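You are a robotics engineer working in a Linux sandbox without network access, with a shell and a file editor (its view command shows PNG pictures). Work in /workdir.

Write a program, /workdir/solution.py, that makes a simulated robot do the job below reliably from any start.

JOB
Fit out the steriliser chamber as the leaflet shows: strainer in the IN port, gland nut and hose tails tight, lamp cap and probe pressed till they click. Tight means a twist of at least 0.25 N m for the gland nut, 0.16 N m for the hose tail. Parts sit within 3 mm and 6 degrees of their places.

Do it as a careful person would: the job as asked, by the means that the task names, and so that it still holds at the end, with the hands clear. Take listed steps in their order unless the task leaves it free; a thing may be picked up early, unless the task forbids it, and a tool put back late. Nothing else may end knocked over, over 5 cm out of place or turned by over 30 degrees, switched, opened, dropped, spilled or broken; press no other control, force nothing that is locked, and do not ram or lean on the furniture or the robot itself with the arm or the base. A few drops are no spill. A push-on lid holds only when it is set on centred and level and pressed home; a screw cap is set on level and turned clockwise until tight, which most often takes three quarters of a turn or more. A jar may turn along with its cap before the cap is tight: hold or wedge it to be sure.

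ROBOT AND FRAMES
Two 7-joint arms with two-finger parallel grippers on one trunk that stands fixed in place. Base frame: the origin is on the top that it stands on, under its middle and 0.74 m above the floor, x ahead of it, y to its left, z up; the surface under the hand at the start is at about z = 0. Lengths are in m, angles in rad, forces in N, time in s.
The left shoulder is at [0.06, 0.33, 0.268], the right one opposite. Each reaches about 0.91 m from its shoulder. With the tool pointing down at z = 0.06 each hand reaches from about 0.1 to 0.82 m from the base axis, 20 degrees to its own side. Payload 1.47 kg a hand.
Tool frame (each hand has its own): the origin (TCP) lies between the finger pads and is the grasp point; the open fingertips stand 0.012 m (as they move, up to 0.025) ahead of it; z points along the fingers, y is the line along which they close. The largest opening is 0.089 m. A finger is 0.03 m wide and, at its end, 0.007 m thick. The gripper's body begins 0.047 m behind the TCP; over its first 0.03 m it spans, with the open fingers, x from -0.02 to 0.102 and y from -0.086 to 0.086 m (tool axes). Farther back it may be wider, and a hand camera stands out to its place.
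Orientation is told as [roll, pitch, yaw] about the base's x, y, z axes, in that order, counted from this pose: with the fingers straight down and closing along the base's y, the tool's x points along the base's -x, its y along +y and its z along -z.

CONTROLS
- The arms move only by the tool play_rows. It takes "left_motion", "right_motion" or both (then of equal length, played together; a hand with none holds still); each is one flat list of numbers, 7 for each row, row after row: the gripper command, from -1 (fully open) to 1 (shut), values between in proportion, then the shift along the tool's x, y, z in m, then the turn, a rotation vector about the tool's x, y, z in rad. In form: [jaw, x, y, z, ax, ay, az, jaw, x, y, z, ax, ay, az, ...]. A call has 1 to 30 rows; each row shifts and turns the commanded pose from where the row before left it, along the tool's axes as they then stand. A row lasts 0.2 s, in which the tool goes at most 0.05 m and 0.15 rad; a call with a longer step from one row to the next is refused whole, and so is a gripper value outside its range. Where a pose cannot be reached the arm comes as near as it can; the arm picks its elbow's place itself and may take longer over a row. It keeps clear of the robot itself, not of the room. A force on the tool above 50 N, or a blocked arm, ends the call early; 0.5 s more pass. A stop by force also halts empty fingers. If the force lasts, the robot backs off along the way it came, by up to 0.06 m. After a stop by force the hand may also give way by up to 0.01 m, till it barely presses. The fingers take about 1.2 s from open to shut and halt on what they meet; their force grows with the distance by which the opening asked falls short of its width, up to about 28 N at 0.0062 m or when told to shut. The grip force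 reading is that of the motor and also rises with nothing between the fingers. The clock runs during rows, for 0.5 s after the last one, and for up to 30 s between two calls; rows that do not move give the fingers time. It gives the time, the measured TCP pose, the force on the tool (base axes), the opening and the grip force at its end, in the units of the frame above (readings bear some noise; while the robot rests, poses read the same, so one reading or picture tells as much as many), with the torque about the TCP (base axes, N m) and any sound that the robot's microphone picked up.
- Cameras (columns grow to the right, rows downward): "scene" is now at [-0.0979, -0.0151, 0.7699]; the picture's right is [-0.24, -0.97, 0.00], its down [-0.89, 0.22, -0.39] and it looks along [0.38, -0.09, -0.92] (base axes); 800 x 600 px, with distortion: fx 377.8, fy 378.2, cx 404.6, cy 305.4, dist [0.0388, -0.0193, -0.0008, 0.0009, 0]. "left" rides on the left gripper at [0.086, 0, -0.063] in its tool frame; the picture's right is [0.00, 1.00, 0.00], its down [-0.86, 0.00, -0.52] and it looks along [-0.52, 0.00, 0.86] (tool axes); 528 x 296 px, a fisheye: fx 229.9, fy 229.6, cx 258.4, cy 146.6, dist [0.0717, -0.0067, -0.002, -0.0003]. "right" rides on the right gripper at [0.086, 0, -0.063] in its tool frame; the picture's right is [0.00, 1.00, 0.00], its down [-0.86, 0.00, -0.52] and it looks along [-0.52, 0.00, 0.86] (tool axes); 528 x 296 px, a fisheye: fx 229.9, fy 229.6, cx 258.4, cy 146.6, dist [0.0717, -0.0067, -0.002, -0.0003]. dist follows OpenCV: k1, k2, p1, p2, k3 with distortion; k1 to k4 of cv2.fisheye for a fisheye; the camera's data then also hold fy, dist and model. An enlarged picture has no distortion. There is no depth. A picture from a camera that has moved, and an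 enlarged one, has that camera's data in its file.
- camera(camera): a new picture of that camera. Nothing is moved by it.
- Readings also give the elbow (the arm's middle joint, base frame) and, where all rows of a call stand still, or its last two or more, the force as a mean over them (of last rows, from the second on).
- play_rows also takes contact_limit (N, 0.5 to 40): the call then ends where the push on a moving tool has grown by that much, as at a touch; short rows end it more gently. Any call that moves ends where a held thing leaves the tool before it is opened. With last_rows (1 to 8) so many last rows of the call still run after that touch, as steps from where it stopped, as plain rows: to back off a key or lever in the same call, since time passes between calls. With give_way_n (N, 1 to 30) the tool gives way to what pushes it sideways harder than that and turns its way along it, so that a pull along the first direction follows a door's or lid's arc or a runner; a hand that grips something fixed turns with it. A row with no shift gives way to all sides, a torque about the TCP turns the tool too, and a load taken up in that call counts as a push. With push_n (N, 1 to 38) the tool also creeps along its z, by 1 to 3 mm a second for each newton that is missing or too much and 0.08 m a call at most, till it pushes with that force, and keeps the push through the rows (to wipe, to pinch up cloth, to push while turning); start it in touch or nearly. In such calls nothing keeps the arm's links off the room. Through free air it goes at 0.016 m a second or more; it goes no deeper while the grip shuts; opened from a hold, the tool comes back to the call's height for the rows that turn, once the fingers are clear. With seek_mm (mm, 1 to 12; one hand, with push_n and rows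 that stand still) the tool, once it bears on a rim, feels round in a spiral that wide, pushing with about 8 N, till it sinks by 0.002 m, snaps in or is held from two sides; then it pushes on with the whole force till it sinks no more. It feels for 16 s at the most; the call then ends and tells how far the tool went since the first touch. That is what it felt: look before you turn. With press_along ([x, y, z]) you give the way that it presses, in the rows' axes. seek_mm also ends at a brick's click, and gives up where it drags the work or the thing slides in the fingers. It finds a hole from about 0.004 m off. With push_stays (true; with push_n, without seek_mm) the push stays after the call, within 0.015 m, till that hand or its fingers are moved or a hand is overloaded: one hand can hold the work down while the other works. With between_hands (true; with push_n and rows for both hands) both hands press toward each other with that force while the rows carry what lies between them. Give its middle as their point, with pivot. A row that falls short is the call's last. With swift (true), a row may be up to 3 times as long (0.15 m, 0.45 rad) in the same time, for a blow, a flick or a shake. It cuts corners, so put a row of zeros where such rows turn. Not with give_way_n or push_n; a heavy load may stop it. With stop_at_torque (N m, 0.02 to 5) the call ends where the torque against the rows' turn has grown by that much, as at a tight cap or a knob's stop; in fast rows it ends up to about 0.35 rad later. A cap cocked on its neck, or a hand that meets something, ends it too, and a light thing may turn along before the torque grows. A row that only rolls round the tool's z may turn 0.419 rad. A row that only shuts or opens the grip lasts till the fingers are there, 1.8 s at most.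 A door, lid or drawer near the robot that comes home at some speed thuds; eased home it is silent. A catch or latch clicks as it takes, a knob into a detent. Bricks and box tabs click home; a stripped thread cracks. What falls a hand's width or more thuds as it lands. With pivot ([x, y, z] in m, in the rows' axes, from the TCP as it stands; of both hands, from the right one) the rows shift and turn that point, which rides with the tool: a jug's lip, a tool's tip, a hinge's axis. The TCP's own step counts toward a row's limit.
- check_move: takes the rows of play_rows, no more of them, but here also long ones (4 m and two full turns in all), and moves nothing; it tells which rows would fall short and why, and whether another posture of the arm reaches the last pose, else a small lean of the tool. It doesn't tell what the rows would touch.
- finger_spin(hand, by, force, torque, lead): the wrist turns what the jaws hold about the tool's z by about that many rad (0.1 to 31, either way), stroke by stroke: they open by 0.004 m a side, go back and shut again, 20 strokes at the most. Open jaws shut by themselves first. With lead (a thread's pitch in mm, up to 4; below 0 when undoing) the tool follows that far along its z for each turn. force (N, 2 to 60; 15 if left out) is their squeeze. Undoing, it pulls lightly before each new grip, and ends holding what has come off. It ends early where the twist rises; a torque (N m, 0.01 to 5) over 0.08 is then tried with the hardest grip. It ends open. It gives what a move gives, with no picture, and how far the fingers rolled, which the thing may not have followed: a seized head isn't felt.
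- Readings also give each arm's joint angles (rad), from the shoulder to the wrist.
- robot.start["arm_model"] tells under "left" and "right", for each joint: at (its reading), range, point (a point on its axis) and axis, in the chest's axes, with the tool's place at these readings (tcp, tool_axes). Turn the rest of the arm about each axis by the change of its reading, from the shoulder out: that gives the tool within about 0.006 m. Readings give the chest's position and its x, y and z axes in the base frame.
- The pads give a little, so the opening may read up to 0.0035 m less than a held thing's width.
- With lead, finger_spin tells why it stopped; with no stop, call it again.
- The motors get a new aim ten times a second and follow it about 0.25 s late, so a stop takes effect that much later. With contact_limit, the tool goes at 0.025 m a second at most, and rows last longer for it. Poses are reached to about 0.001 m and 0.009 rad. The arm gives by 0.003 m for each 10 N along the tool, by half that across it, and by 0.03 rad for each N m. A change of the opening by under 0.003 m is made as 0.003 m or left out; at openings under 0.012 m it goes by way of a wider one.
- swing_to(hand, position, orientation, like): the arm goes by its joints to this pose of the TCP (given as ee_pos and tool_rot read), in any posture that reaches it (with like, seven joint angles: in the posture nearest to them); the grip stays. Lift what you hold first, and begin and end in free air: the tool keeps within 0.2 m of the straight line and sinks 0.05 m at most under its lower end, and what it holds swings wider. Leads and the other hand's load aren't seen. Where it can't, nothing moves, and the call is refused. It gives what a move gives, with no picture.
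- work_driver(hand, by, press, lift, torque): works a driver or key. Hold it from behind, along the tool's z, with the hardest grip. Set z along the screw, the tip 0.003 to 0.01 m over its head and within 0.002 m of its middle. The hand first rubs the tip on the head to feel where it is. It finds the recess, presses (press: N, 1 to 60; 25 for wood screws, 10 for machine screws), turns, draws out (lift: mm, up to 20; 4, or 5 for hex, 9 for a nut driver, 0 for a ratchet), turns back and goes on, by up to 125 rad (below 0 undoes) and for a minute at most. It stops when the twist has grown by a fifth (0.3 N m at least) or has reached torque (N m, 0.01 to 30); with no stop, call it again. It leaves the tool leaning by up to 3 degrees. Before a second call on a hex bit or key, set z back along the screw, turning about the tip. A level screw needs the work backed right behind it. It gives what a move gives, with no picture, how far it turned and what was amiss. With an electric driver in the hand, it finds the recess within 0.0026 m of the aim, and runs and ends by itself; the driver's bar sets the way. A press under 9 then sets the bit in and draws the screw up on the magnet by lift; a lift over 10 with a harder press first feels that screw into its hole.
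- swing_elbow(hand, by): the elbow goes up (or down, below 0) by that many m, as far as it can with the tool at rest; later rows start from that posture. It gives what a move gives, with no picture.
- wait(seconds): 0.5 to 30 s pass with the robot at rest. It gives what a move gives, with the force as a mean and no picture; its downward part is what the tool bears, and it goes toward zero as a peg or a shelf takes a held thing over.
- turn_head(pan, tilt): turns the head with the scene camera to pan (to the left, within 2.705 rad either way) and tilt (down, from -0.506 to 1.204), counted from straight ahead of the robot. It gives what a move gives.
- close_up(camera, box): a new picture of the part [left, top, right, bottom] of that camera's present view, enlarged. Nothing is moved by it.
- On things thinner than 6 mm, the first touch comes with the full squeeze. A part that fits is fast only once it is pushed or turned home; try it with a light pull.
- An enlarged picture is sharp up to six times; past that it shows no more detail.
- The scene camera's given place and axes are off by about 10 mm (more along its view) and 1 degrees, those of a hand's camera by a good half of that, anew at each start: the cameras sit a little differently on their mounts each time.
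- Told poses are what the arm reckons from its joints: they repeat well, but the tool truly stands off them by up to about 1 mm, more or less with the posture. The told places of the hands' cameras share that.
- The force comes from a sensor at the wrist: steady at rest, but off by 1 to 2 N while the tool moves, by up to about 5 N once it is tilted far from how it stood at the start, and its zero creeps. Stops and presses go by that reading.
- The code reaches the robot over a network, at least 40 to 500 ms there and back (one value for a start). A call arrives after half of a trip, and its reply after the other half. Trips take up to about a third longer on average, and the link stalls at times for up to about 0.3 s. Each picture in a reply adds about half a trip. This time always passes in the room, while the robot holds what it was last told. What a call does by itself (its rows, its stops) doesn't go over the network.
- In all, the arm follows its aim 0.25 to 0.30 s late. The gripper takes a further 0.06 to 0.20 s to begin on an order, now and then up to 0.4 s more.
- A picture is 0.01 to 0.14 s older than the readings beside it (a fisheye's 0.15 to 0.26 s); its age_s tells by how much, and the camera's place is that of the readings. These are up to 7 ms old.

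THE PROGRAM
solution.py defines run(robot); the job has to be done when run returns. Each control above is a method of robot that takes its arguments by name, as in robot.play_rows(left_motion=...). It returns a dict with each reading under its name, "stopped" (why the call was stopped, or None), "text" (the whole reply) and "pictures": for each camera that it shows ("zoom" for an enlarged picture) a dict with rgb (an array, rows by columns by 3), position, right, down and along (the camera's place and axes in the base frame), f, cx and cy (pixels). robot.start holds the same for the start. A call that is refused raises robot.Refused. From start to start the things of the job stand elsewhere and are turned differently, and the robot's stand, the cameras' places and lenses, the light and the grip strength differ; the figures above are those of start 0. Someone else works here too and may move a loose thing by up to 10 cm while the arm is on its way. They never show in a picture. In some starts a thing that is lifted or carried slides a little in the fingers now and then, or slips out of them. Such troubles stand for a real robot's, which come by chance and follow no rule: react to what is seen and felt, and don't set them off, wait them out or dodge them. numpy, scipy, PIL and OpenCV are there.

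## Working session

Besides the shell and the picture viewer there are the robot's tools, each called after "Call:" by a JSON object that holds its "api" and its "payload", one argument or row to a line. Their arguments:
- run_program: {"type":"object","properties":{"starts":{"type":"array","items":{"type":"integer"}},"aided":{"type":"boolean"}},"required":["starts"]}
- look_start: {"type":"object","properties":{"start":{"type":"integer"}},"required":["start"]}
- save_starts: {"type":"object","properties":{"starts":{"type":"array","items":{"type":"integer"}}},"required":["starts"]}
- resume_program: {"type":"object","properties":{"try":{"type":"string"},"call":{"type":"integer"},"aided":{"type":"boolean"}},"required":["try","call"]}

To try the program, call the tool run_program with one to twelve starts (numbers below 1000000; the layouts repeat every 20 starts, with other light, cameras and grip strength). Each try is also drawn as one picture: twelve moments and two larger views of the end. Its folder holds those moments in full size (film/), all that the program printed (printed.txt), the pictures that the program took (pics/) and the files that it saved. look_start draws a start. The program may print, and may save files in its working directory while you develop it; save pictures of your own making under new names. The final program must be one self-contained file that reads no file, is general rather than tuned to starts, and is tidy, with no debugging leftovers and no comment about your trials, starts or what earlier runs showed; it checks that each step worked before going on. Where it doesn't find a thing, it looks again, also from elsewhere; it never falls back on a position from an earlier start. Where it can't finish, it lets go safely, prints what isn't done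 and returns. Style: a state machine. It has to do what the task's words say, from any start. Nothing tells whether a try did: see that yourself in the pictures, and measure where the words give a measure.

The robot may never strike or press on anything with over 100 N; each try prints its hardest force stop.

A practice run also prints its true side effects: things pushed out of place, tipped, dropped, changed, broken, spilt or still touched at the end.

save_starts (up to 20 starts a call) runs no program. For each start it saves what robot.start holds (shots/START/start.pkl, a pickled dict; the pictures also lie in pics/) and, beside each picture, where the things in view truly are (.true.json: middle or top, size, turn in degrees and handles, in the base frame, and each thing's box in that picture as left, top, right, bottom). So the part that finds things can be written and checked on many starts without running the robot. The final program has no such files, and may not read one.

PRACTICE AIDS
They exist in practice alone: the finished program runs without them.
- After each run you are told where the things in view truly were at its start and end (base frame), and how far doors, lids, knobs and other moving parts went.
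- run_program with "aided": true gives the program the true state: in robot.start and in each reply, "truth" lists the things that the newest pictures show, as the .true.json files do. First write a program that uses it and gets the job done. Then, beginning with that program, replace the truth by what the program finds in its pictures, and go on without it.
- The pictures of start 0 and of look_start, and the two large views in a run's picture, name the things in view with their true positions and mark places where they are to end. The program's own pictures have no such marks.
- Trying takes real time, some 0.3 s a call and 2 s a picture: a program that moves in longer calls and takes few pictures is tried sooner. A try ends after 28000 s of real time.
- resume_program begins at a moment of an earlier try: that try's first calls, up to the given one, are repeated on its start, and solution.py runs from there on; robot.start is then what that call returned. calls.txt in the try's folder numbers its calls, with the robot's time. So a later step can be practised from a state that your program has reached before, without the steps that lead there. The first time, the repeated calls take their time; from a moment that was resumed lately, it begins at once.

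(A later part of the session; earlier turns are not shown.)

```bash
cd /workdir && cat src/i_eyes.py src/j_scout.py
```

```text
# ---------------------------------------------------------------- looking closely

RECOGNISED, CERTAIN = 0.28, 0.45


@dataclass
class Sighting:
    score: float
    kind: Kind
    frame: np.ndarray
    close: bool = False

    @property
    def middle(self):
        return self.kind.middle(self.frame)


def axis_points(kind, frame):
    return apply(frame, np.outer([0, kind.height], UP))


def yaw_of(frame):
    return math.atan2(frame[1, 0], frame[0, 0])


def filled(view, kind, frames):
    """The share of the part that has its colour in the picture, at each of the poses."""
    return sample(view.likeness(kind.colour), view.project(apply(frames, kind.core))).mean(-1)


def standing_out(view, kind, frame):
    """By how much more the part's colour shows within its outline than just round it."""
    shape = view.covered(placed(kind.solids, frame))
    millimetres = 1000 * length(kind.middle(frame) - view.eye) / view.focal[0] * cv2.distanceTransform(1 - shape, cv2.DIST_L2, 3)
    far = length(kind.middle(frame) - view.eye)
    free = view.covered([solid for solid in view.blockers if length(solid.frame[:3, 3] - view.eye) < far]) == 0
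    inside, around = free & (shape > 0), free & (millimetres > 1.2) & (millimetres < 4)
    likeness = view.likeness(kind.colour)
    if inside.sum() <= 0.3 * shape.sum() or not around.any():
        return 0.0
    return likeness[inside].mean() - likeness[around].mean()


def resemblance(view, kind, frame):
    """How well the picture shows such a part at the pose, by its outline and its colour, from 0 to 1."""
    relative = inverse(view.frame) @ frame
    outline = Outline(view, kind.solids, relative, 0.001).agreement(relative[None], 0.0005)[0]
    return float(outline if kind is SLEEVE else outline * np.clip(standing_out(view, kind, frame) / 0.45, 0, 1))


def recognise(view, kind, frames, reach):
    """Fits a resting part to the picture, within reach of one of the poses."""
    def merit(trials):
        return 0.4 * filled(view, kind, trials) - unusual(trials[0])

    def unusual(frame):
        return 0.06 * (frame[2, 2] < -0.7)

    def fit(rough):
        middle = kind.middle(rough)

        def moved(values):
            return pose(middle + values[:3], about_z(values[3])) @ shifted(rough, -middle)
        values, _ = refine([(view, kind.solids, lambda v: inverse(view.frame) @ moved(v))], np.zeros(4),
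                           vec(0.005, 0.005, 0.0005, 0.15), [0.003, 0.002, 0.001, 0.0007], 0.001)
        return Sighting(resemblance(view, kind, moved(values)) - unusual(rough), kind, moved(values * [1, 1, 0, 1]))
    rough = sweep(view, kind.solids, frames, spread_over(reach, reach, 0, step=0.002), 0.002, 0.002, merit)
    return max(map(fit, rough[:4]), key=lambda sighting: sighting.score)


def white_of(view, chamber):
    """The tones in which a view shows the chamber's plate."""
    points = apply(chamber, spread_over(0.06, 0.105, 0, step=0.005) + vec(-0.0175, 0, 0.009))
    return np.median(view.at(view.tones(), points[view.behind(placed(CHAMBER[1:], chamber)).visible(points)]), 0)


class Eyes:
    def __init__(self, world, planner):
        self.world, self.planner = world, planner

    def vantage(self, arm, target, yaws, tilts, distance):
        """A pose from which the arm's camera looks at the target, or None."""
        cameras = np.array([tool_rotation(yaw, tilt) for yaw in yaws for tilt in tilts]) @ CAMERA_MOUNT[:3, :3]
        tools = pose(target - distance * cameras[:, :, 2], cameras) @ inverse(CAMERA_MOUNT)
        return self.planner.best(arm, tools, max(arm.opening, arm.width), 0.0)

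    def face(self, arm, target, yaws, tilts, distance):
        reach = self.vantage(arm, target, yaws, tilts, distance)
        if not reach:
            raise Unreachable(f"the {arm.hand} hand cannot get to where it should look from")
        self.world.travel(arm, reach.tool, reach.joints)

    def calibrate(self, arm):
        """Finds how the camera sits, from the fingers and the chamber seen from two sides."""
        spread = vec(0.03, 0.03, 0.2, 0.005, 0.005, 0.008, 0.01, 0.01, 0.01)
        prior = np.r_[self.world.chamber[:2, 3], yaw_of(self.world.chamber), np.zeros(6)]
        values, sightings, side = prior.copy(), [], arm.chain.side
        arm.calibration = Calibration()

        def see(view, solids, relative):
            view.frame = view.told @ nudge(values[3:])
            sightings.append((view, solids, relative))

        for yaws, tilts, distance, opening in ((vec(0, -0.25 * side), (0.4,), 0.28, 0.03),
                                               (side * vec(1.3, 1.6), (0, -0.2), 0.24, 0.01)):
            target, first = vec(*values[:2], 0.05), not sightings
            arm.grip(opening)
            self.face(arm, target, yaws, tilts, distance)
            view, fingers = arm.look(target, 0.13), finger_solids(arm.width)
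            close = arm.look(apply(arm.aim, UP[None] * 0.012), 0.04)
            close.blockers = close.blockers[len(fingers):]
            if first:
                shifts = spread_over(0.014, 0.014, 0.024, step=0.002) @ close.frame[:3, :3].T
                found = sweep(close, fingers, [close.tool], shifts, 0.002, 0.002)[0]
                values[3:6] = (close.tool - found)[:3, 3] @ close.frame[:3, :3]
            see(close, fingers, lambda v: inverse(CAMERA_MOUNT @ nudge(v[3:])))
            values, _ = refine(sightings, values, spread, [0.002, 0.001], prior=prior)
            see(view, CHAMBER, lambda v, told=view.told: inverse(told @ nudge(v[3:])) @ standing(v))
            if first:
                turned = [standing(prior[:3] + UP * yaw) for yaw in np.arange(-0.12, 0.13, 0.03)]
                found = sweep(view, CHAMBER, turned, spread_over(0.052, 0.052, 0, step=0.004), 0.004, 0.005)[0]
                values[:3] = *found[:2, 3], yaw_of(found)
            values, share = refine(sightings, values, spread, [0.005, 0.003, 0.002, 0.001, 0.0008], prior=prior)
        if share < 0.35:
            raise Setback(f"the {arm.hand} camera does not show the chamber as expected")
        view.frame = view.told @ nudge(values[3:])
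        arm.chamber = self.world.chamber = standing(values)
        arm.calibration = Calibration(nudge(values[3:]), white_of(view, arm.chamber))
        return share

    def locate(self, arm, part, reach=0.018):
        """Looks closely for a part near where it is thought to rest; notes its pose and tells if it is there."""
        kind, frame = part.kind, part.frame
        view = arm.look(axis_points(kind, frame), kind.radius + reach + 0.005).behind(self.world.things(part))
        lean, bearing = attitude(frame)
        place = vec(*part.middle[:2], kind.lowest(frame))
        sightings = [recognise(view, kind, kind.rests(place, [lean], bearing + np.arange(-4, 5) * 0.1), reach)]
        if sightings[0].score < CERTAIN and not part.in_block:
            sightings.append(recognise(view, kind, kind.rests(place), reach))
        best = max(sightings, key=lambda sighting: sighting.score)
        if best.score > RECOGNISED:
            part.frame = best.frame
        return best.score > RECOGNISED

    def holds(self, arm):
        """Whether the part is still between the fingers; the soft seal does not show in their opening."""
        kind, frame = arm.part.kind, arm.aim @ arm.hold
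        if kind is not SEAL:
            return arm.width > kind.width - 0.004
        return filled(arm.look(axis_points(kind, frame), kind.radius + 0.01), kind, frame[None])[0] > 0.25

    def built(self):
        """The chamber's solids with the parts that are in it, in its own frame."""
        return CHAMBER + [solid for step, part in zip(STEPS, self.world.parts) if part.fitted
                          for solid in placed(part.kind.solids, seat_of(step, np.eye(4)))]

    def chamber_in(self, view, arm):
        """The chamber's pose as this very picture shows it."""
        to_camera = inverse(view.frame)
        shift, _ = refine([(view, self.built(), lambda v: to_camera @ shifted(arm.chamber, v))], np.zeros(3),
                          vec(0.002, 0.002, 0.0007), [0.003, 0.0015, 0.0008], 0.001)
        return shifted(arm.chamber, shift)

    def measure(self, arm, step):
        """With a part held over its place: notes how it lies in the hand, and returns where its way in begins."""
        kind, entry = arm.part.kind, vec(*step.place, step.entry)[None]
        points = np.vstack([axis_points(kind, arm.aim @ arm.hold), apply(arm.chamber, entry) - UP * 0.02])
        view = arm.look(points, kind.radius + 0.012)
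        arm.hold = self.hold_in(view.behind(placed(self.built(), arm.chamber)), arm)
        view = view.behind(placed(kind.solids, view.tool @ arm.hold))
        chamber = self.chamber_in(view, arm)
        mouth = apply(chamber, entry)[0]
        return mouth + self.sleeve_lean(view, chamber) if kind is SEAL else mouth

    @staticmethod
    def hold_in(view, arm):
        """The held part's pose in the tool frame; between the pads it may have slid and tipped."""
        kind, to_camera = arm.part.kind, inverse(view.frame) @ view.tool
        pads = pose(UP * (fingertip(kind.width) - 0.006))

        def moved(values, hold):
            return pads @ nudge(values) @ inverse(pads) @ hold

        def fit(hold):
            values, share = refine([(view, kind.solids, lambda v: to_camera @ moved(v, hold))], np.zeros(6),
                                   vec(0.0015, 0.0003, 0.0015, 0.005, 0.05, 0.005), [0.003, 0.002, 0.0012, 0.0008], 0.001)
            return share, moved(values, hold)
        share, hold = fit(arm.hold)
        if share < 0.45:
            tipped = [view.tool @ moved(np.eye(6)[4] * tip, arm.hold) for tip in np.arange(-8, 9) * 0.04]
            slides = spread_over(0.006, 0, 0.009, step=0.001) @ view.tool[:3, :3].T
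            slid_share, slid = fit(inverse(view.tool) @ sweep(view, kind.solids, tipped, slides, 0.001, 0.001)[0])
            if slid_share > share + 0.08:
                share, hold = slid_share, slid
        D['share'] = share
        return hold

    @staticmethod
    def sleeve_lean(view, chamber):
        """How far the top of the sleeve, which stands loosely in the neck, is off the neck's axis."""
        seat, view = seat_of(STEPS[0], chamber), view.behind(placed(CHAMBER, chamber))
        shift, _ = refine([(view, SLEEVE.solids, lambda v: inverse(view.frame) @ shifted(seat, v))], np.zeros(3),
                          vec(0.001, 0.001, 0.0002), [0.002, 0.001, 0.0006], 0.0007)
        return shift * [1, 1, 0]

    def inspect_round(self, arm, step):
        """Draws the hand up and inspects the step's part, from other sides too if it is not seen at first."""
        top = seat_of(step, arm.chamber)[:3, 3] + UP * step.kind.height
        if length(arm.aim[:3, 3] - top) < 0.1:
            arm.move(shifted(arm.aim, UP * max(top[2] + 0.055 - arm.aim[2, 3], 0)), step=0.012)
            if (frame := self.inspect(arm, step)) is not None:
                return frame
        for yaws in (vec(-0.4, 0, 0.4), arm.chain.side * vec(1.2, 1.6, 2.0)):
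            self.face(arm, top, yaws, (0.2,), 0.24)
            if (frame := self.inspect(arm, step)) is not None:
                return frame
        return None

    def inspect(self, arm, step):
        """The pose of the step's part in the chamber, or None if it is not seen there."""
        kind, seat = step.kind, seat_of(step, arm.chamber)
        view = arm.look(apply(seat, UP[None] * max(kind.height - 0.015, 0)), kind.radius + 0.03)
        chamber = self.chamber_in(view.behind(placed(kind.solids, seat)), arm)
        view, seat = view.behind(placed(self.built(), chamber)), seat_of(step, chamber)
        heights = np.outer(np.arange(-0.002, step.entry - step.home + 0.004, 0.001)[:30], UP)
        rough = sweep(view, kind.solids, [seat], heights, 0.0015, 0.001)[0]
        values, share = refine([(view, kind.solids, lambda v: inverse(view.frame) @ shifted(rough, v))], np.zeros(3),
                               vec(0.0005, 0.0005, 0.002), [0.002, 0.0012, 0.0008], 0.001)
        D['share'] = share
        return shifted(rough, values) if share > 0.25 else None


# ---------------------------------------------------------------- finding things on the table

CELL = 0.003
TABLE_X, TABLE_Y = np.arange(-0.09, 0.7, CELL), np.arange(-0.75, 0.55, CELL)
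TABLE = grid(TABLE_X, TABLE_Y, [0.0])
COARSE, COARSE_SHAPE = grid(TABLE_X[::3], TABLE_Y[::3], [0.0]), (len(TABLE_X[::3]), -1)


def peaks(view, image, height, size, count):
    """Places on the table over which an image of the view is strongest, in patches of about that size."""
    chart = view.at(image, TABLE + UP * height).reshape(len(TABLE_X), -1)
    chart = ndimage.gaussian_filter(chart, size / 3 / CELL)
    tops = np.flatnonzero((chart == ndimage.maximum_filter(chart, int(size / CELL) | 1)) & (chart > 0.06))
    return TABLE[tops[np.argsort(-chart.flat[tops])[:count]]]


def find_standing(view, solids, places, yaws, reach, step, colour=None):
    """A large thing that stands within reach of one of the places; returns its pose and how well it is seen there."""
    frames = [standing([*place[:2], yaw]) for place in places for yaw in yaws]
    if not frames:
        return None, 0.0
    core = 0.1 * solids[0].frame[:3, 3] + 0.9 * solids[0].skin(0.03)

    def tinted(trials):
        return sample(view.likeness(colour), view.project(apply(trials, core))).mean(-1) if colour else np.ones(len(trials))
    found = sweep(view, solids, frames, spread_over(*reach, 0, step=step), step, 2.5 * step, tinted)[0]
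    values, _ = refine([(view, solids, lambda v: inverse(view.frame) @ standing(v))], [*found[:2, 3], yaw_of(found)],
                       vec(0.02, 0.02, 0.1), [2 * step, step, 0.003], 0.005)
    found, relative = standing(values), inverse(view.frame) @ standing(values)
    return found, Outline(view, solids, relative, 0.005).agreement(relative[None], 0.002)[0] * tinted(found[None])[0]


class Scout:
    """Finds the things on the table, with the scene camera and, where that is not enough, with the hands' cameras."""

    def __init__(self, world, eyes):
        self.world, self.rig, self.eyes = world, world.rig, eyes

    def clear_the_view(self):
        for arm in self.rig.arms:
            self.world.park(arm)
        return [solid for arm in self.rig.arms for solid in self.world.arm_solids(arm, arm.joints)[:4]]

    def look_round(self):
        """A first look, which is exact enough to move the arms over the table."""
        world, rig = self.world, self.rig
        world.scenery = [box((0, 900), (-700, 600), (0, 150)), box((450, 900), (-500, 400), (0, 275))]
        self.clear_the_view()
        for pan in (0.0, -0.25, 0.25):
            rig.call("turn_head", pan=pan, tilt=1.1)
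            view = rig.look()
            world.leaflet, leaflet = find_standing(view, LEAFLET, [(0.6, -0.05)], np.arange(-7, 8) * 0.04, (0.2, 0.33), 0.006)
            world.chamber, chamber = find_standing(view.behind(placed(LEAFLET, world.leaflet)), CHAMBER, [(0.32, -0.03)],
                                                   np.arange(-3, 4) * 0.06, (0.17, 0.3), 0.005)
            if min(leaflet, chamber) > RECOGNISED:
                rig.calibration.white = white_of(view, world.chamber)
                self.find_boxes(view)
                world.scenery += [box((0, 900), (-700, 600), (0, 50))]
                if world.block is not None:
                    world.scenery += placed([box((-110, 110), (-35, 35), (0, 130))], world.block)
                return
        raise Setback("the chamber and its leaflet are not to be seen")

    def calibrate(self):
        """Finds how the scene camera sits, from the chamber whose place the hands have measured."""
        chamber = self.world.chamber
        self.rig.calibration = Calibration()
        view = self.rig.look(chamber[:3, 3] + UP * 0.04, 0.15)
        found = sweep(view, CHAMBER, [chamber], spread_over(0.054, 0.054, 0, step=0.003), 0.003, 0.004)[0]
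        values, _ = refine([(view, CHAMBER, lambda v: inverse(view.told @ nudge(v)) @ chamber)],
                           np.r_[(chamber - found)[:3, 3] @ view.frame[:3, :3], 0, 0, 0], np.repeat([0.012, 0.017], 3),
                           [0.005, 0.003, 0.002, 0.001], prior=np.zeros(6))
        view.frame = view.told @ nudge(values)
        self.rig.calibration = Calibration(nudge(values), white_of(view, chamber))
        leaflet = self.world.leaflet
        self.world.leaflet, _ = find_standing(self.rig.look(), LEAFLET, [leaflet[:2, 3]],
                                              yaw_of(leaflet) + np.arange(-2, 3) * 0.03, (0.06, 0.06), 0.004)

    def find_boxes(self, view):
        """The wooden block and the carton."""
        view = view.behind(placed(LEAFLET, self.world.leaflet))
        brown = view.likeness(BROWN) * (1 - view.covered(view.blockers))
        yaws = np.arange(0, np.pi, 0.07)
        block, score = find_standing(view, BLOCK, peaks(view, brown, 0.028, 0.1, 3), yaws, (0.04, 0.04), 0.004, BROWN)
        self.world.block = block if score > RECOGNISED else None
        carton, score = find_standing(view, CARTON, peaks(view, brown, 0.08, 0.15, 2), yaws, (0.06, 0.06), 0.006, BROWN)
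        self.world.scenery = placed(CARTON, carton) if score > RECOGNISED else []

    def sight(self, view, kinds):
        """All that looks like one of these kinds of part in an enlarged picture."""
        world, edges = self.world, view.tensor()[..., 0]
        busy = np.minimum(3 * cv2.GaussianBlur(edges / (edges + 4), (0, 0), 4), 1) * (1 - view.covered(view.blockers))
        sightings = []
        for kind in kinds:
            if kind.hole and world.block is not None:
                for spot in apply(world.block, np.array([[kind.hole, 0, 0.006], [-kind.hole, 0, 0.006]])):
                    if view.visible(spot[None] + UP * kind.height)[0]:
                        sightings.append(recognise(view.behind(placed(BLOCK, world.block)), kind, [kind.resting(spot)], 0.004))
            if not kind.hole or kind in world.dropped:
                for spot in peaks(view, view.likeness(kind.colour) * busy, kind.radius, kind.width, 4):
                    spot[2] = world.floor(spot)
                    frames = kind.rests(spot, [LEVEL] if kind.hole else None)
                    sightings.append(recognise(view, kind, frames, 0.01 + kind.height / 4))
        return [sighting for sighting in sightings if sighting.score > 0.6 * RECOGNISED]

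    @staticmethod
    def assign(sightings, parts):
        """Gives each part the best sighting of its kind, and no place to two parts."""
        chosen = {}
        for sighting in sorted(sightings, key=lambda sighting: -sighting.score):
            waiting = [part for part in parts if part.kind is sighting.kind and part not in chosen]
            if waiting and not any(length((sighting.middle - other.middle)[:2]) < 0.7 * (sighting.kind.radius + other.kind.radius)
                                   for other in chosen.values()):
                chosen[waiting[0]] = sighting
        for part in parts:
            part.frame = chosen[part].frame if part in chosen else None
        return chosen

    def overview(self):
        """Enlarged pictures of the whole table from the scene camera and from the parked hands."""
        world, rig = self.world, self.rig
        arms = self.clear_the_view()
        self.find_boxes(rig.look())
        views = [rig.look(spot, 0.19).behind(arms) for spot in grid([0.12, 0.42], [-0.5, -0.23, 0.04, 0.31], [0.0])]
        views += [arm.look(vec(x, 0.5 * arm.chain.side, 0), 0.15) for arm in rig.arms for x in (0.07, 0.28)]
        return [view.behind(world.upright_things()) for view in views]

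    def look_over(self, spot):
        """A picture of a spot from a hand above it, as steeply as can be, or None."""
        for tilt in (-0.3, 0.0, 0.3):
            options = [(reach, arm) for arm in self.rig.arms
                       if (reach := self.eyes.vantage(arm, spot, SPINS[::2], [tilt], 0.32))]
            for reach, arm in sorted(options, key=lambda option: option[0].cost):
                try:
                    self.world.park(self.rig.other(arm))
                    self.world.travel(arm, reach.tool, reach.joints)
                    return arm.look(spot, 0.11).behind(self.world.upright_things())
                except Unreachable:
                    continue
        return None

    def chart(self, views):
        """Notes where something else than the mat shows; returns how much each place calls for a closer look."""
        seen, bare = np.zeros((2, len(COARSE)), bool)
        solids = self.world.things()
        for view in views:
            visible = view.behind(solids).visible(COARSE)
            seen |= visible
            bare |= visible & (view.at(view.likeness(MAT), COARSE) > 0.3)
        foreign = ndimage.binary_opening((seen & ~bare).reshape(COARSE_SHAPE), np.ones((2, 2))).ravel()
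        self.world.foreign = COARSE[foreign]
        free = np.min([solid.distance(COARSE + UP * 0.015) for solid in solids], 0) > 0
        within = (np.abs(COARSE[:, 0] - 0.28) < 0.3) & (np.abs(COARSE[:, 1] + 0.1) < 0.55) & (COARSE[:, 0] < self.reach_x())
        return np.where(seen, 0.03, 1.0) * free * within * ~foreign

    def reach_x(self):
        """Nothing lies behind the leaflet."""
        across = (COARSE - self.world.leaflet[:3, 3]) @ self.world.leaflet[:3, 1]
        return np.where(np.abs(across) < 0.25, self.world.leaflet[0, 3] - 0.09, np.inf)

    def find_parts(self, needed):
        """Finds all loose parts, and searches on for the needed one; tells whether that one was found."""
        parts = [part for part in self.world.parts if not part.fitted]
        kinds = list(dict.fromkeys(part.kind for part in parts))
        views = self.overview()
        sightings = [sighting for view in views for sighting in self.sight(view, kinds)]
        chosen = self.assign(sightings, parts)
        calling = self.chart(views)
        for looks in range(20):
            doubtful = [sighting for sighting in chosen.values() if sighting.score < CERTAIN and not sighting.close]
            if doubtful:
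                spot = doubtful[0].middle
            elif len(chosen) < len(parts) and (needed not in chosen or looks < 5):
                spot = COARSE[ndimage.gaussian_filter(calling.reshape(COARSE_SHAPE), 4).argmax()]
            else:
                break
            calling[length(COARSE - spot) < 0.1] *= 0.01
            view = self.look_over(spot)
            closer = self.sight(view, kinds) if view else doubtful[:1]
            for sighting in closer:
                sighting.close = True
            sightings = [sighting for sighting in sightings if not doubtful or length(sighting.middle - spot) > 0.03]
            sightings += [sighting for sighting in closer if sighting.score > RECOGNISED]
            chosen = self.assign(sightings, parts)
        return needed in chosen
```

```bash
cd /workdir && cat src/k_hands.py src/l_job.py
```

```text
# ---------------------------------------------------------------- what the hands do

STILL = [np.zeros(6)] * 2


def feel_to(arm, goal, limit=4.0, step=0.0015):
    """Goes slowly to the goal; tells whether it touched something on the way."""
    stopped = arm.glide(goal, step=step, contact_limit=limit)
    if stopped and "left the tool" in stopped:
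        raise Setback(f"the {arm.hand} hand lost what it held")
    return bool(stopped)


def lower(arm, depth, limit=4.0, step=0.0015):
    return depth > 0 and feel_to(arm, shifted(arm.aim, -UP * depth), limit, step)


def rise(arm, height):
    arm.move(shifted(arm.aim, UP * height))


def foot_of(arm):
    """The height of the held part's foot."""
    return (arm.tool @ arm.hold)[2, 3]


def upright_at(arm, foot):
    """The aim that stands the held part upright with its foot at the point."""
    held = arm.aim @ arm.hold
    return pose(foot, frame_along(held[:3, 2]).T @ held[:3, :3]) @ inverse(arm.hold)


def seek(arm):
    """Lets the arm feel round for the hole that the held part bears beside."""
    arm.play(STILL, push_n=8, seek_mm=4, press_along=(-UP @ arm.aim[:3, :3]).tolist())
    arm.aim = arm.tool


class Hands:
    def __init__(self, world, planner, eyes):
        self.world, self.planner, self.eyes = world, planner, eyes

    def approach(self, part, plan):
        """Goes to the part and looks at it and its neighbours; tells whether the planned grip still suits."""
        arm, expected = plan.arm, part.frame
        self.world.park(self.world.rig.other(arm))
        arm.grip(plan.opening)
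        self.world.travel(arm, plan.take.above, plan.take.joints)
        if not self.eyes.locate(arm, part):
            raise Setback(f"the {part.kind.name} is not where it was")
        for other in self.world.parts:
            if other is not part and not other.fitted and other.frame is not None and length(other.middle - part.middle) < 0.08:
                self.eyes.locate(arm, other, 0.01)
        tool = part.frame @ inverse(expected) @ plan.take.tool
        reach = same_pose(tool, plan.take.tool, 0.025, 0.3) and self.planner.best(
            arm, tool[None], plan.opening, self.planner.lift_for(part), part)
        if not reach or reach.cost > plan.take.cost + 0.8:
            return False
        plan.take = reach
        return True

    def take(self, part, plan):
        arm, kind, reach = plan.arm, part.kind, plan.take
        arm.move(reach.above)
        if feel_to(arm, reach.tool, step=0.003):
            raise Setback(f"the fingers met something on the way to the {kind.name}")
        if kind is SEAL:
            arm.grip(kind.width + 0.008)
            if lower(arm, 0.006, 2.5, 0.0007):
                rise(arm, 0.0012)
        arm.grip(kind.width - kind.squeeze)
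        if kind is not SEAL and abs(arm.width - kind.width) > 0.0035:
            raise Setback(f"the fingers did not close on the {kind.name}")
        arm.part, arm.hold = part, inverse(plan.grasp)
        arm.move(reach.above, step=0.012)
        self.make_sure(arm)

    def make_sure(self, arm):
        if not self.eyes.holds(arm):
            raise Setback(f"the {arm.part.kind.name} is not in the hand")

    def carry(self, arm, reach):
        self.world.travel(arm, reach.above, reach.joints)
        self.make_sure(arm)

    @staticmethod
    def let_go(arm):
        part, arm.part = arm.part, None
        part.frame = arm.tool @ arm.hold
        arm.grip(part.kind.width + 0.008)

    def set_down(self, arm, reach):
        """Lowers the held part from above the reach until it bears, and leaves it there."""
        part = arm.part
        near = shifted(reach.tool, 0.2 * (reach.above - reach.tool)[:3, 3])
        if feel_to(arm, near, step=0.003) and part.kind.hole:
            seek(arm)
        feel_to(arm, shifted(reach.tool, UP * -0.004), 2.5)
        self.let_go(arm)
        part.frame = part.kind.settled(part.frame, max(part.kind.lowest(reach.tool @ arm.hold), 0))
        part.moves += 1
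        arm.move(reach.above)

    def put_back(self, arm, plan):
        """Returns the held part to where it was taken from, or else to an open place, or else to whatever is below."""
        part = arm.part
        frames = [shifted(part.frame, (spot - part.middle) * [1, 1, 0]) for spot in self.planner.free_spots(part, 3)]
        reaches = [plan.take]
        if frames and not part.in_block:
            reaches.append(self.planner.best(arm, np.array(frames) @ plan.grasp, plan.opening, 0.05, part))
        for reach in filter(None, reaches):
            try:
                self.carry(arm, reach)
            except Unreachable:
                continue
            self.set_down(arm, reach)
            return
        lower(arm, part.kind.lowest(arm.aim @ arm.hold), step=0.003)

    def line_up(self, arm, step):
        """Brings the held part upright to just over its way in; returns where that begins."""
        for _ in range(3):
            mouth = self.eyes.measure(arm, step)
            goal = upright_at(arm, mouth + UP * 0.014)
            if same_pose(goal, arm.aim, 0.003, 0.02):
                break
            arm.move(goal)
        arm.move(upright_at(arm, mouth + UP * 0.004))
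        return mouth

    def insert(self, arm, step, deep):
        """Lowers the held part into its place until its foot is that deep or it bears; returns the place."""
        for _ in range(3):
            mouth = self.line_up(arm, step)
            over, inside = arm.aim, step.inside + mouth[2] - step.entry
            if step.kind is SEAL:
                lower(arm, foot_of(arm) - mouth[2] + 0.0005, 2.5, 0.0007)
                return mouth
            for _ in range(2):
                if lower(arm, foot_of(arm) - max(inside - 0.004, deep)) and foot_of(arm) > inside:
                    seek(arm)
                else:
                    break
            if foot_of(arm) < inside:
                if not step.torque and not step.press:
                    if lower(arm, foot_of(arm) - deep - 0.006, 4, 0.003):
                        lower(arm, foot_of(arm) - deep - 0.006, 8)
                    lower(arm, foot_of(arm) - deep, 3)
                elif step.press:
                    lower(arm, foot_of(arm) - deep, 5)
                return mouth
            arm.move(shifted(over, UP * 0.01), step=0.006)
            self.make_sure(arm)
        raise Setback(f"the {step.kind.name} does not go in")

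    def window(self, arm, part, tool):
        """How far the tool can roll back and forth from this pose without touching anything."""
        rolls = np.arange(-60, 61) * 0.1
        joints = arm.chain.solve(tool, arm.joints)[0] + np.outer(rolls, np.eye(7)[6])
        other = self.world.rig.other(arm)
        solids = self.world.things(part) + self.world.arm_solids(other, other.joints)
        tools = tool @ pose(np.zeros(3), about_z(rolls))
        tips, rest, links = self.world.clearance(arm, tools, joints, part.kind.width + 0.008, solids)
        free = (tips > 0) & (rest > 0.002) & (links > -0.005)
        free &= (joints[:, 6] > arm.chain.low[6] + 0.15) & (joints[:, 6] < arm.chain.high[6] - 0.15)
        free[60] = True
        runs = ndimage.label(free)[0]
        return rolls[runs == runs[60]][[0, -1]]

    def grip_in_place(self, arm, part):
        """Brings the open fingers round a part that stands in the chamber."""
        grasp, opening = grasp_frame(part.kind, part.frame, 0, None), part.kind.width + 0.008
        reach = self.planner.best(arm, grips_on(part.frame[None], grasp), opening, 0.05, part)
        if not reach:
            raise Unreachable(f"the {arm.hand} hand cannot get at the {part.kind.name}")
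        arm.grip(opening)
        self.world.travel(arm, reach.above, reach.joints)
        if feel_to(arm, reach.tool, step=0.003):
            raise Setback(f"the fingers met something on the way to the {part.kind.name}")

    def screw(self, arm, step, part, place):
        """Turns a part that sits on its thread clockwise, stroke by stroke, until it is tight."""
        kind, lead = step.kind, step.pitch / (2 * np.pi)
        grasp = grasp_frame(kind, np.eye(4), 0, None)
        first_foot = foot_of(arm) if arm.part else part.frame[2, 3]
        yaw = yaw_of(arm.aim) + np.pi

        def tool_at(roll, foot):
            return pose([*place[:2], max(foot, step.home)], about_z(yaw - roll)) @ grasp
        low, high = self.window(arm, part, tool_at(0, step.home))
        if high - low < 0.5:
            raise Unreachable(f"the {arm.hand} hand has no room to turn the {kind.name}")
        roll, turned = 0.0, 0.0
        if arm.part:
            roll = turned = min(high, 1.5)
            axis = pose(place - UP * lead * roll, about_z(-roll)) @ pose(-place)
            if arm.glide(axis @ arm.aim, angle=0.1, stop_at_torque=0.12):
                roll = turned = wrap(yaw - yaw_of(arm.aim) - np.pi)
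            self.let_go(arm)
        low = max(low, min(high, roll + 1.5) - 3.0)
        high = min(high, low + 3.0)
        while turned < 45:
            arm.move(tool_at(low, first_foot - lead * turned), angle=0.35)
            roll, idle = low, arm.twist
            arm.grip(kind.width - 0.01)
            if abs(arm.width - kind.width) > 0.0035:
                raise Setback(f"the fingers did not close on the {kind.name}")
            while roll < high - 0.03 and arm.twist - idle < step.torque:
                goal = high if arm.twist - idle < 0.09 else roll + 0.04
                stopped = arm.glide(tool_at(goal, first_foot - lead * (turned + goal - low)), angle=0.1,
                                    **({"stop_at_torque": 0.12} if goal == high else {}))
                roll = max(goal + wrap(yaw - goal - yaw_of(arm.aim) - np.pi), roll + 0.01) if stopped else goal
            tight = arm.twist - idle >= step.torque
            turned += roll - low
            D['turned'] = turned, arm.twist - idle, low, high
            arm.grip(kind.width + 0.008)
            if tight:
                return
        raise Setback(f"the {kind.name} does not get tight")

    def press(self, arm, step, part):
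        """Pushes the part down with the fingertips, harder each time, until it clicks or is home."""
        kind, rig = step.kind, self.world.rig
        opening = SLEEVE.width + 0.003 if kind is SEAL else 0.0
        place = seat_of(step, arm.chamber)[:3, 3]
        home = place[2] + kind.height + fingertip(opening)
        top = part.frame[2, 3] + kind.height + fingertip(opening)
        tools = pose([*(part.frame[:2, 3] if kind is SEAL else place[:2]), home + 0.001], [tool_rotation(yaw) for yaw in SPINS])
        reach = self.planner.best(arm, tools, opening, top - home + 0.015, part)
        if not reach:
            raise Unreachable(f"the {arm.hand} hand cannot press on the {kind.name}")
        arm.grip(opening)
        self.world.travel(arm, reach.above, reach.joints)
        rise(arm, -0.01)
        clicks = rig.clicks
        for force in (25, 40, None) if step.press else (4, 8):
            depth = arm.aim[2, 3] - home + 0.0003 * (force or 50) * step.press
            arm.glide(shifted(arm.aim, -UP * depth), step=0.001, **({"contact_limit": force} if force else {}))
            if rig.clicks > clicks or arm.tool[2, 3] + 0.0003 * arm.force[2] < home + 0.001:
                break
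        D['pressed'] = arm.tool[2, 3] - home, rig.clicks - clicks
        arm.move(reach.above)


# ---------------------------------------------------------------- the job

class State(enum.Enum):
    LOOK_ROUND = enum.auto()
    CALIBRATE = enum.auto()
    FIND_PARTS = enum.auto()
    CHOOSE = enum.auto()
    TAKE = enum.auto()
    SET_DOWN = enum.auto()
    INSERT = enum.auto()
    SCREW = enum.auto()
    PRESS = enum.auto()
    CHECK = enum.auto()
    RECOVER = enum.auto()
    LEAVE = enum.auto()
    DONE = enum.auto()


class Job:
    """The state machine: each state is the method of that name, and returns the next state."""

    PATIENCE = 14       # setbacks and new plans for one step of the leaflet

    def __init__(self, robot):
        self.rig = Rig(robot)
        self.world = World(self.rig)
        self.planner = Planner(self.world)
        self.eyes = Eyes(self.world, self.planner)
        self.scout = Scout(self.world, self.eyes)
        self.hands = Hands(self.world, self.planner, self.eyes)
        self.calibrated = False
        self.crowded = None     # parts to be moved away before the chamber is built up beside them
        self.plan = None        # how the part in work is to be moved
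        self.moving = None      # that part
        self.arm = None         # the arm that did the latest work
        self.place = None       # where the part of this step went in, once it is in the chamber
        self.finished = False   # whether it has since been tightened or has clicked
        self.tries = 0

    @property
    def index(self):
        return next((i for i, part in enumerate(self.world.parts) if not part.fitted), None)

    @property
    def step(self):
        return STEPS[self.index]

    @property
    def part(self):
        return self.world.parts[self.index]

    def run(self, state=State.LOOK_ROUND):
        while state is not State.DONE:
            try:
                state = getattr(self, state.name.lower())()
            except (Setback, self.rig.robot.Refused) as setback:
                print(f"{state.name}: {setback}")
                self.learn_from(state, setback)
                self.tries += 1
                state = State.RECOVER
            if self.tries > self.PATIENCE and state is not State.DONE:
                state = State.LEAVE

    def learn_from(self, state, setback):
        """Makes the planner shy of the pose at which something went wrong."""
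        reach = {State.TAKE: "take", State.SET_DOWN: "put", State.INSERT: "put"}.get(state)
        if reach:
            cost = 20 if isinstance(setback, Unreachable) else 0.7
            self.planner.shunned.append((self.plan.arm, getattr(self.plan, reach).tool, cost))
        elif state in (State.SCREW, State.PRESS) and isinstance(setback, Unreachable):
            self.arm = self.rig.other(self.arm)

    def look_round(self):
        self.scout.look_round()
        return State.CALIBRATE

    def calibrate(self):
        for arm in self.rig.arms:
            self.eyes.calibrate(arm)
            self.world.park(arm)
        self.scout.calibrate()
        self.calibrated = True
        return State.FIND_PARTS

    def find_parts(self):
        if not self.scout.find_parts(self.part):
            self.tries += 4
            raise Setback(f"the {self.part.kind.name} is not to be found")
        return State.CHOOSE

    def choose(self):
        if self.index is None:
            return State.LEAVE
        if self.part.frame is None:
            return State.FIND_PARTS
        if self.crowded is None:
            self.crowded = [part for part in self.world.parts[self.index + 1:]
                            if part.frame is not None and not part.in_block and self.planner.hemmed_in(part)]
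        self.plan = None
        while self.crowded and not self.plan:
            self.moving = self.crowded.pop()
            self.plan = self.moving.frame is not None and self.planner.plan(self.moving)
        if not self.plan:
            self.moving, self.plan = self.part, self.planner.plan(self.part, self.step)
        if not self.plan:
            self.tries += 2
            self.planner.shunned.clear()
            raise Setback(f"there is no way to take the {self.part.kind.name}")
        self.arm = self.plan.arm
        return State.TAKE

    def take(self):
        if not self.hands.approach(self.moving, self.plan):
            self.tries += 1
            return State.CHOOSE
        self.hands.take(self.moving, self.plan)
        return State.INSERT if self.plan.target.fits else State.SET_DOWN

    def set_down(self):
        self.hands.carry(self.arm, self.plan.put)
        self.hands.set_down(self.arm, self.plan.put)
        self.tries += self.moving.moves > 2
        return State.CHOOSE

    def insert(self):
        clicks = self.rig.clicks
        self.hands.carry(self.arm, self.plan.put)
        self.place = self.hands.insert(self.arm, self.step, self.plan.target.frames[0, 2, 3])
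        self.finished = self.step.press and self.rig.clicks > clicks
        if self.step.torque:
            return State.SCREW
        self.hands.let_go(self.arm)
        return State.CHECK

    def screw(self):
        if not self.arm.part:
            self.hands.grip_in_place(self.arm, self.part)
        self.hands.screw(self.arm, self.step, self.part, self.place)
        self.finished = True
        return State.CHECK

    def press(self):
        clicks = self.rig.clicks
        self.hands.press(self.arm, self.step, self.part)
        self.finished = self.rig.clicks > clicks
        self.tries += 1
        return State.CHECK

    def check(self):
        step, part = self.step, self.part
        self.world.park(self.rig.other(self.arm))
        part.frame = self.eyes.inspect_round(self.arm, step)
        if part.frame is None:
            self.place = None
            self.world.dropped.add(part.kind)
            raise Setback(f"the {part.kind.name} is not in its place")
        if step.torque and not self.finished:
            return State.SCREW
        if part.frame[2, 3] > step.home + 0.0025 and not self.finished:
            return State.PRESS
        part.fitted, part.frame = True, seat_of(step, self.world.chamber)
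        self.place, self.finished, self.tries = None, False, 0
        return State.CHOOSE

    def recover(self):
        self.free_the_hands()
        if not self.calibrated:
            return State.LOOK_ROUND
        return State.FIND_PARTS if self.place is None else State.CHECK

    def free_the_hands(self):
        """Leaves what is held where it is safe, and draws the fingers up and away."""
        for arm in self.rig.arms:
            if arm.part and not self.eyes.holds(arm):
                self.world.dropped.add(arm.part.kind)
                arm.part.frame = arm.part = None
            if arm.part and self.place is None:
                self.hands.put_back(arm, self.plan)
            if arm.part:
                self.hands.let_go(arm)
            if arm.tool[2, 3] < 0.2:
                arm.grip(max(arm.opening, arm.width + 0.008))
                feel_to(arm, shifted(arm.aim, UP * 0.06), 10, 0.005)

    def leave(self):
        for action in (self.free_the_hands, self.scout.clear_the_view):
            try:
                action()
            except (Setback, self.rig.robot.Refused) as setback:
                print(f"LEAVE: {setback}")
        undone = [step.name for step, part in zip(STEPS, self.world.parts) if not part.fitted]
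        print("Not done: " + "; ".join(undone) if undone else "The chamber is fitted out.")
        return State.DONE


def run(robot):
    Job(robot).run()
```

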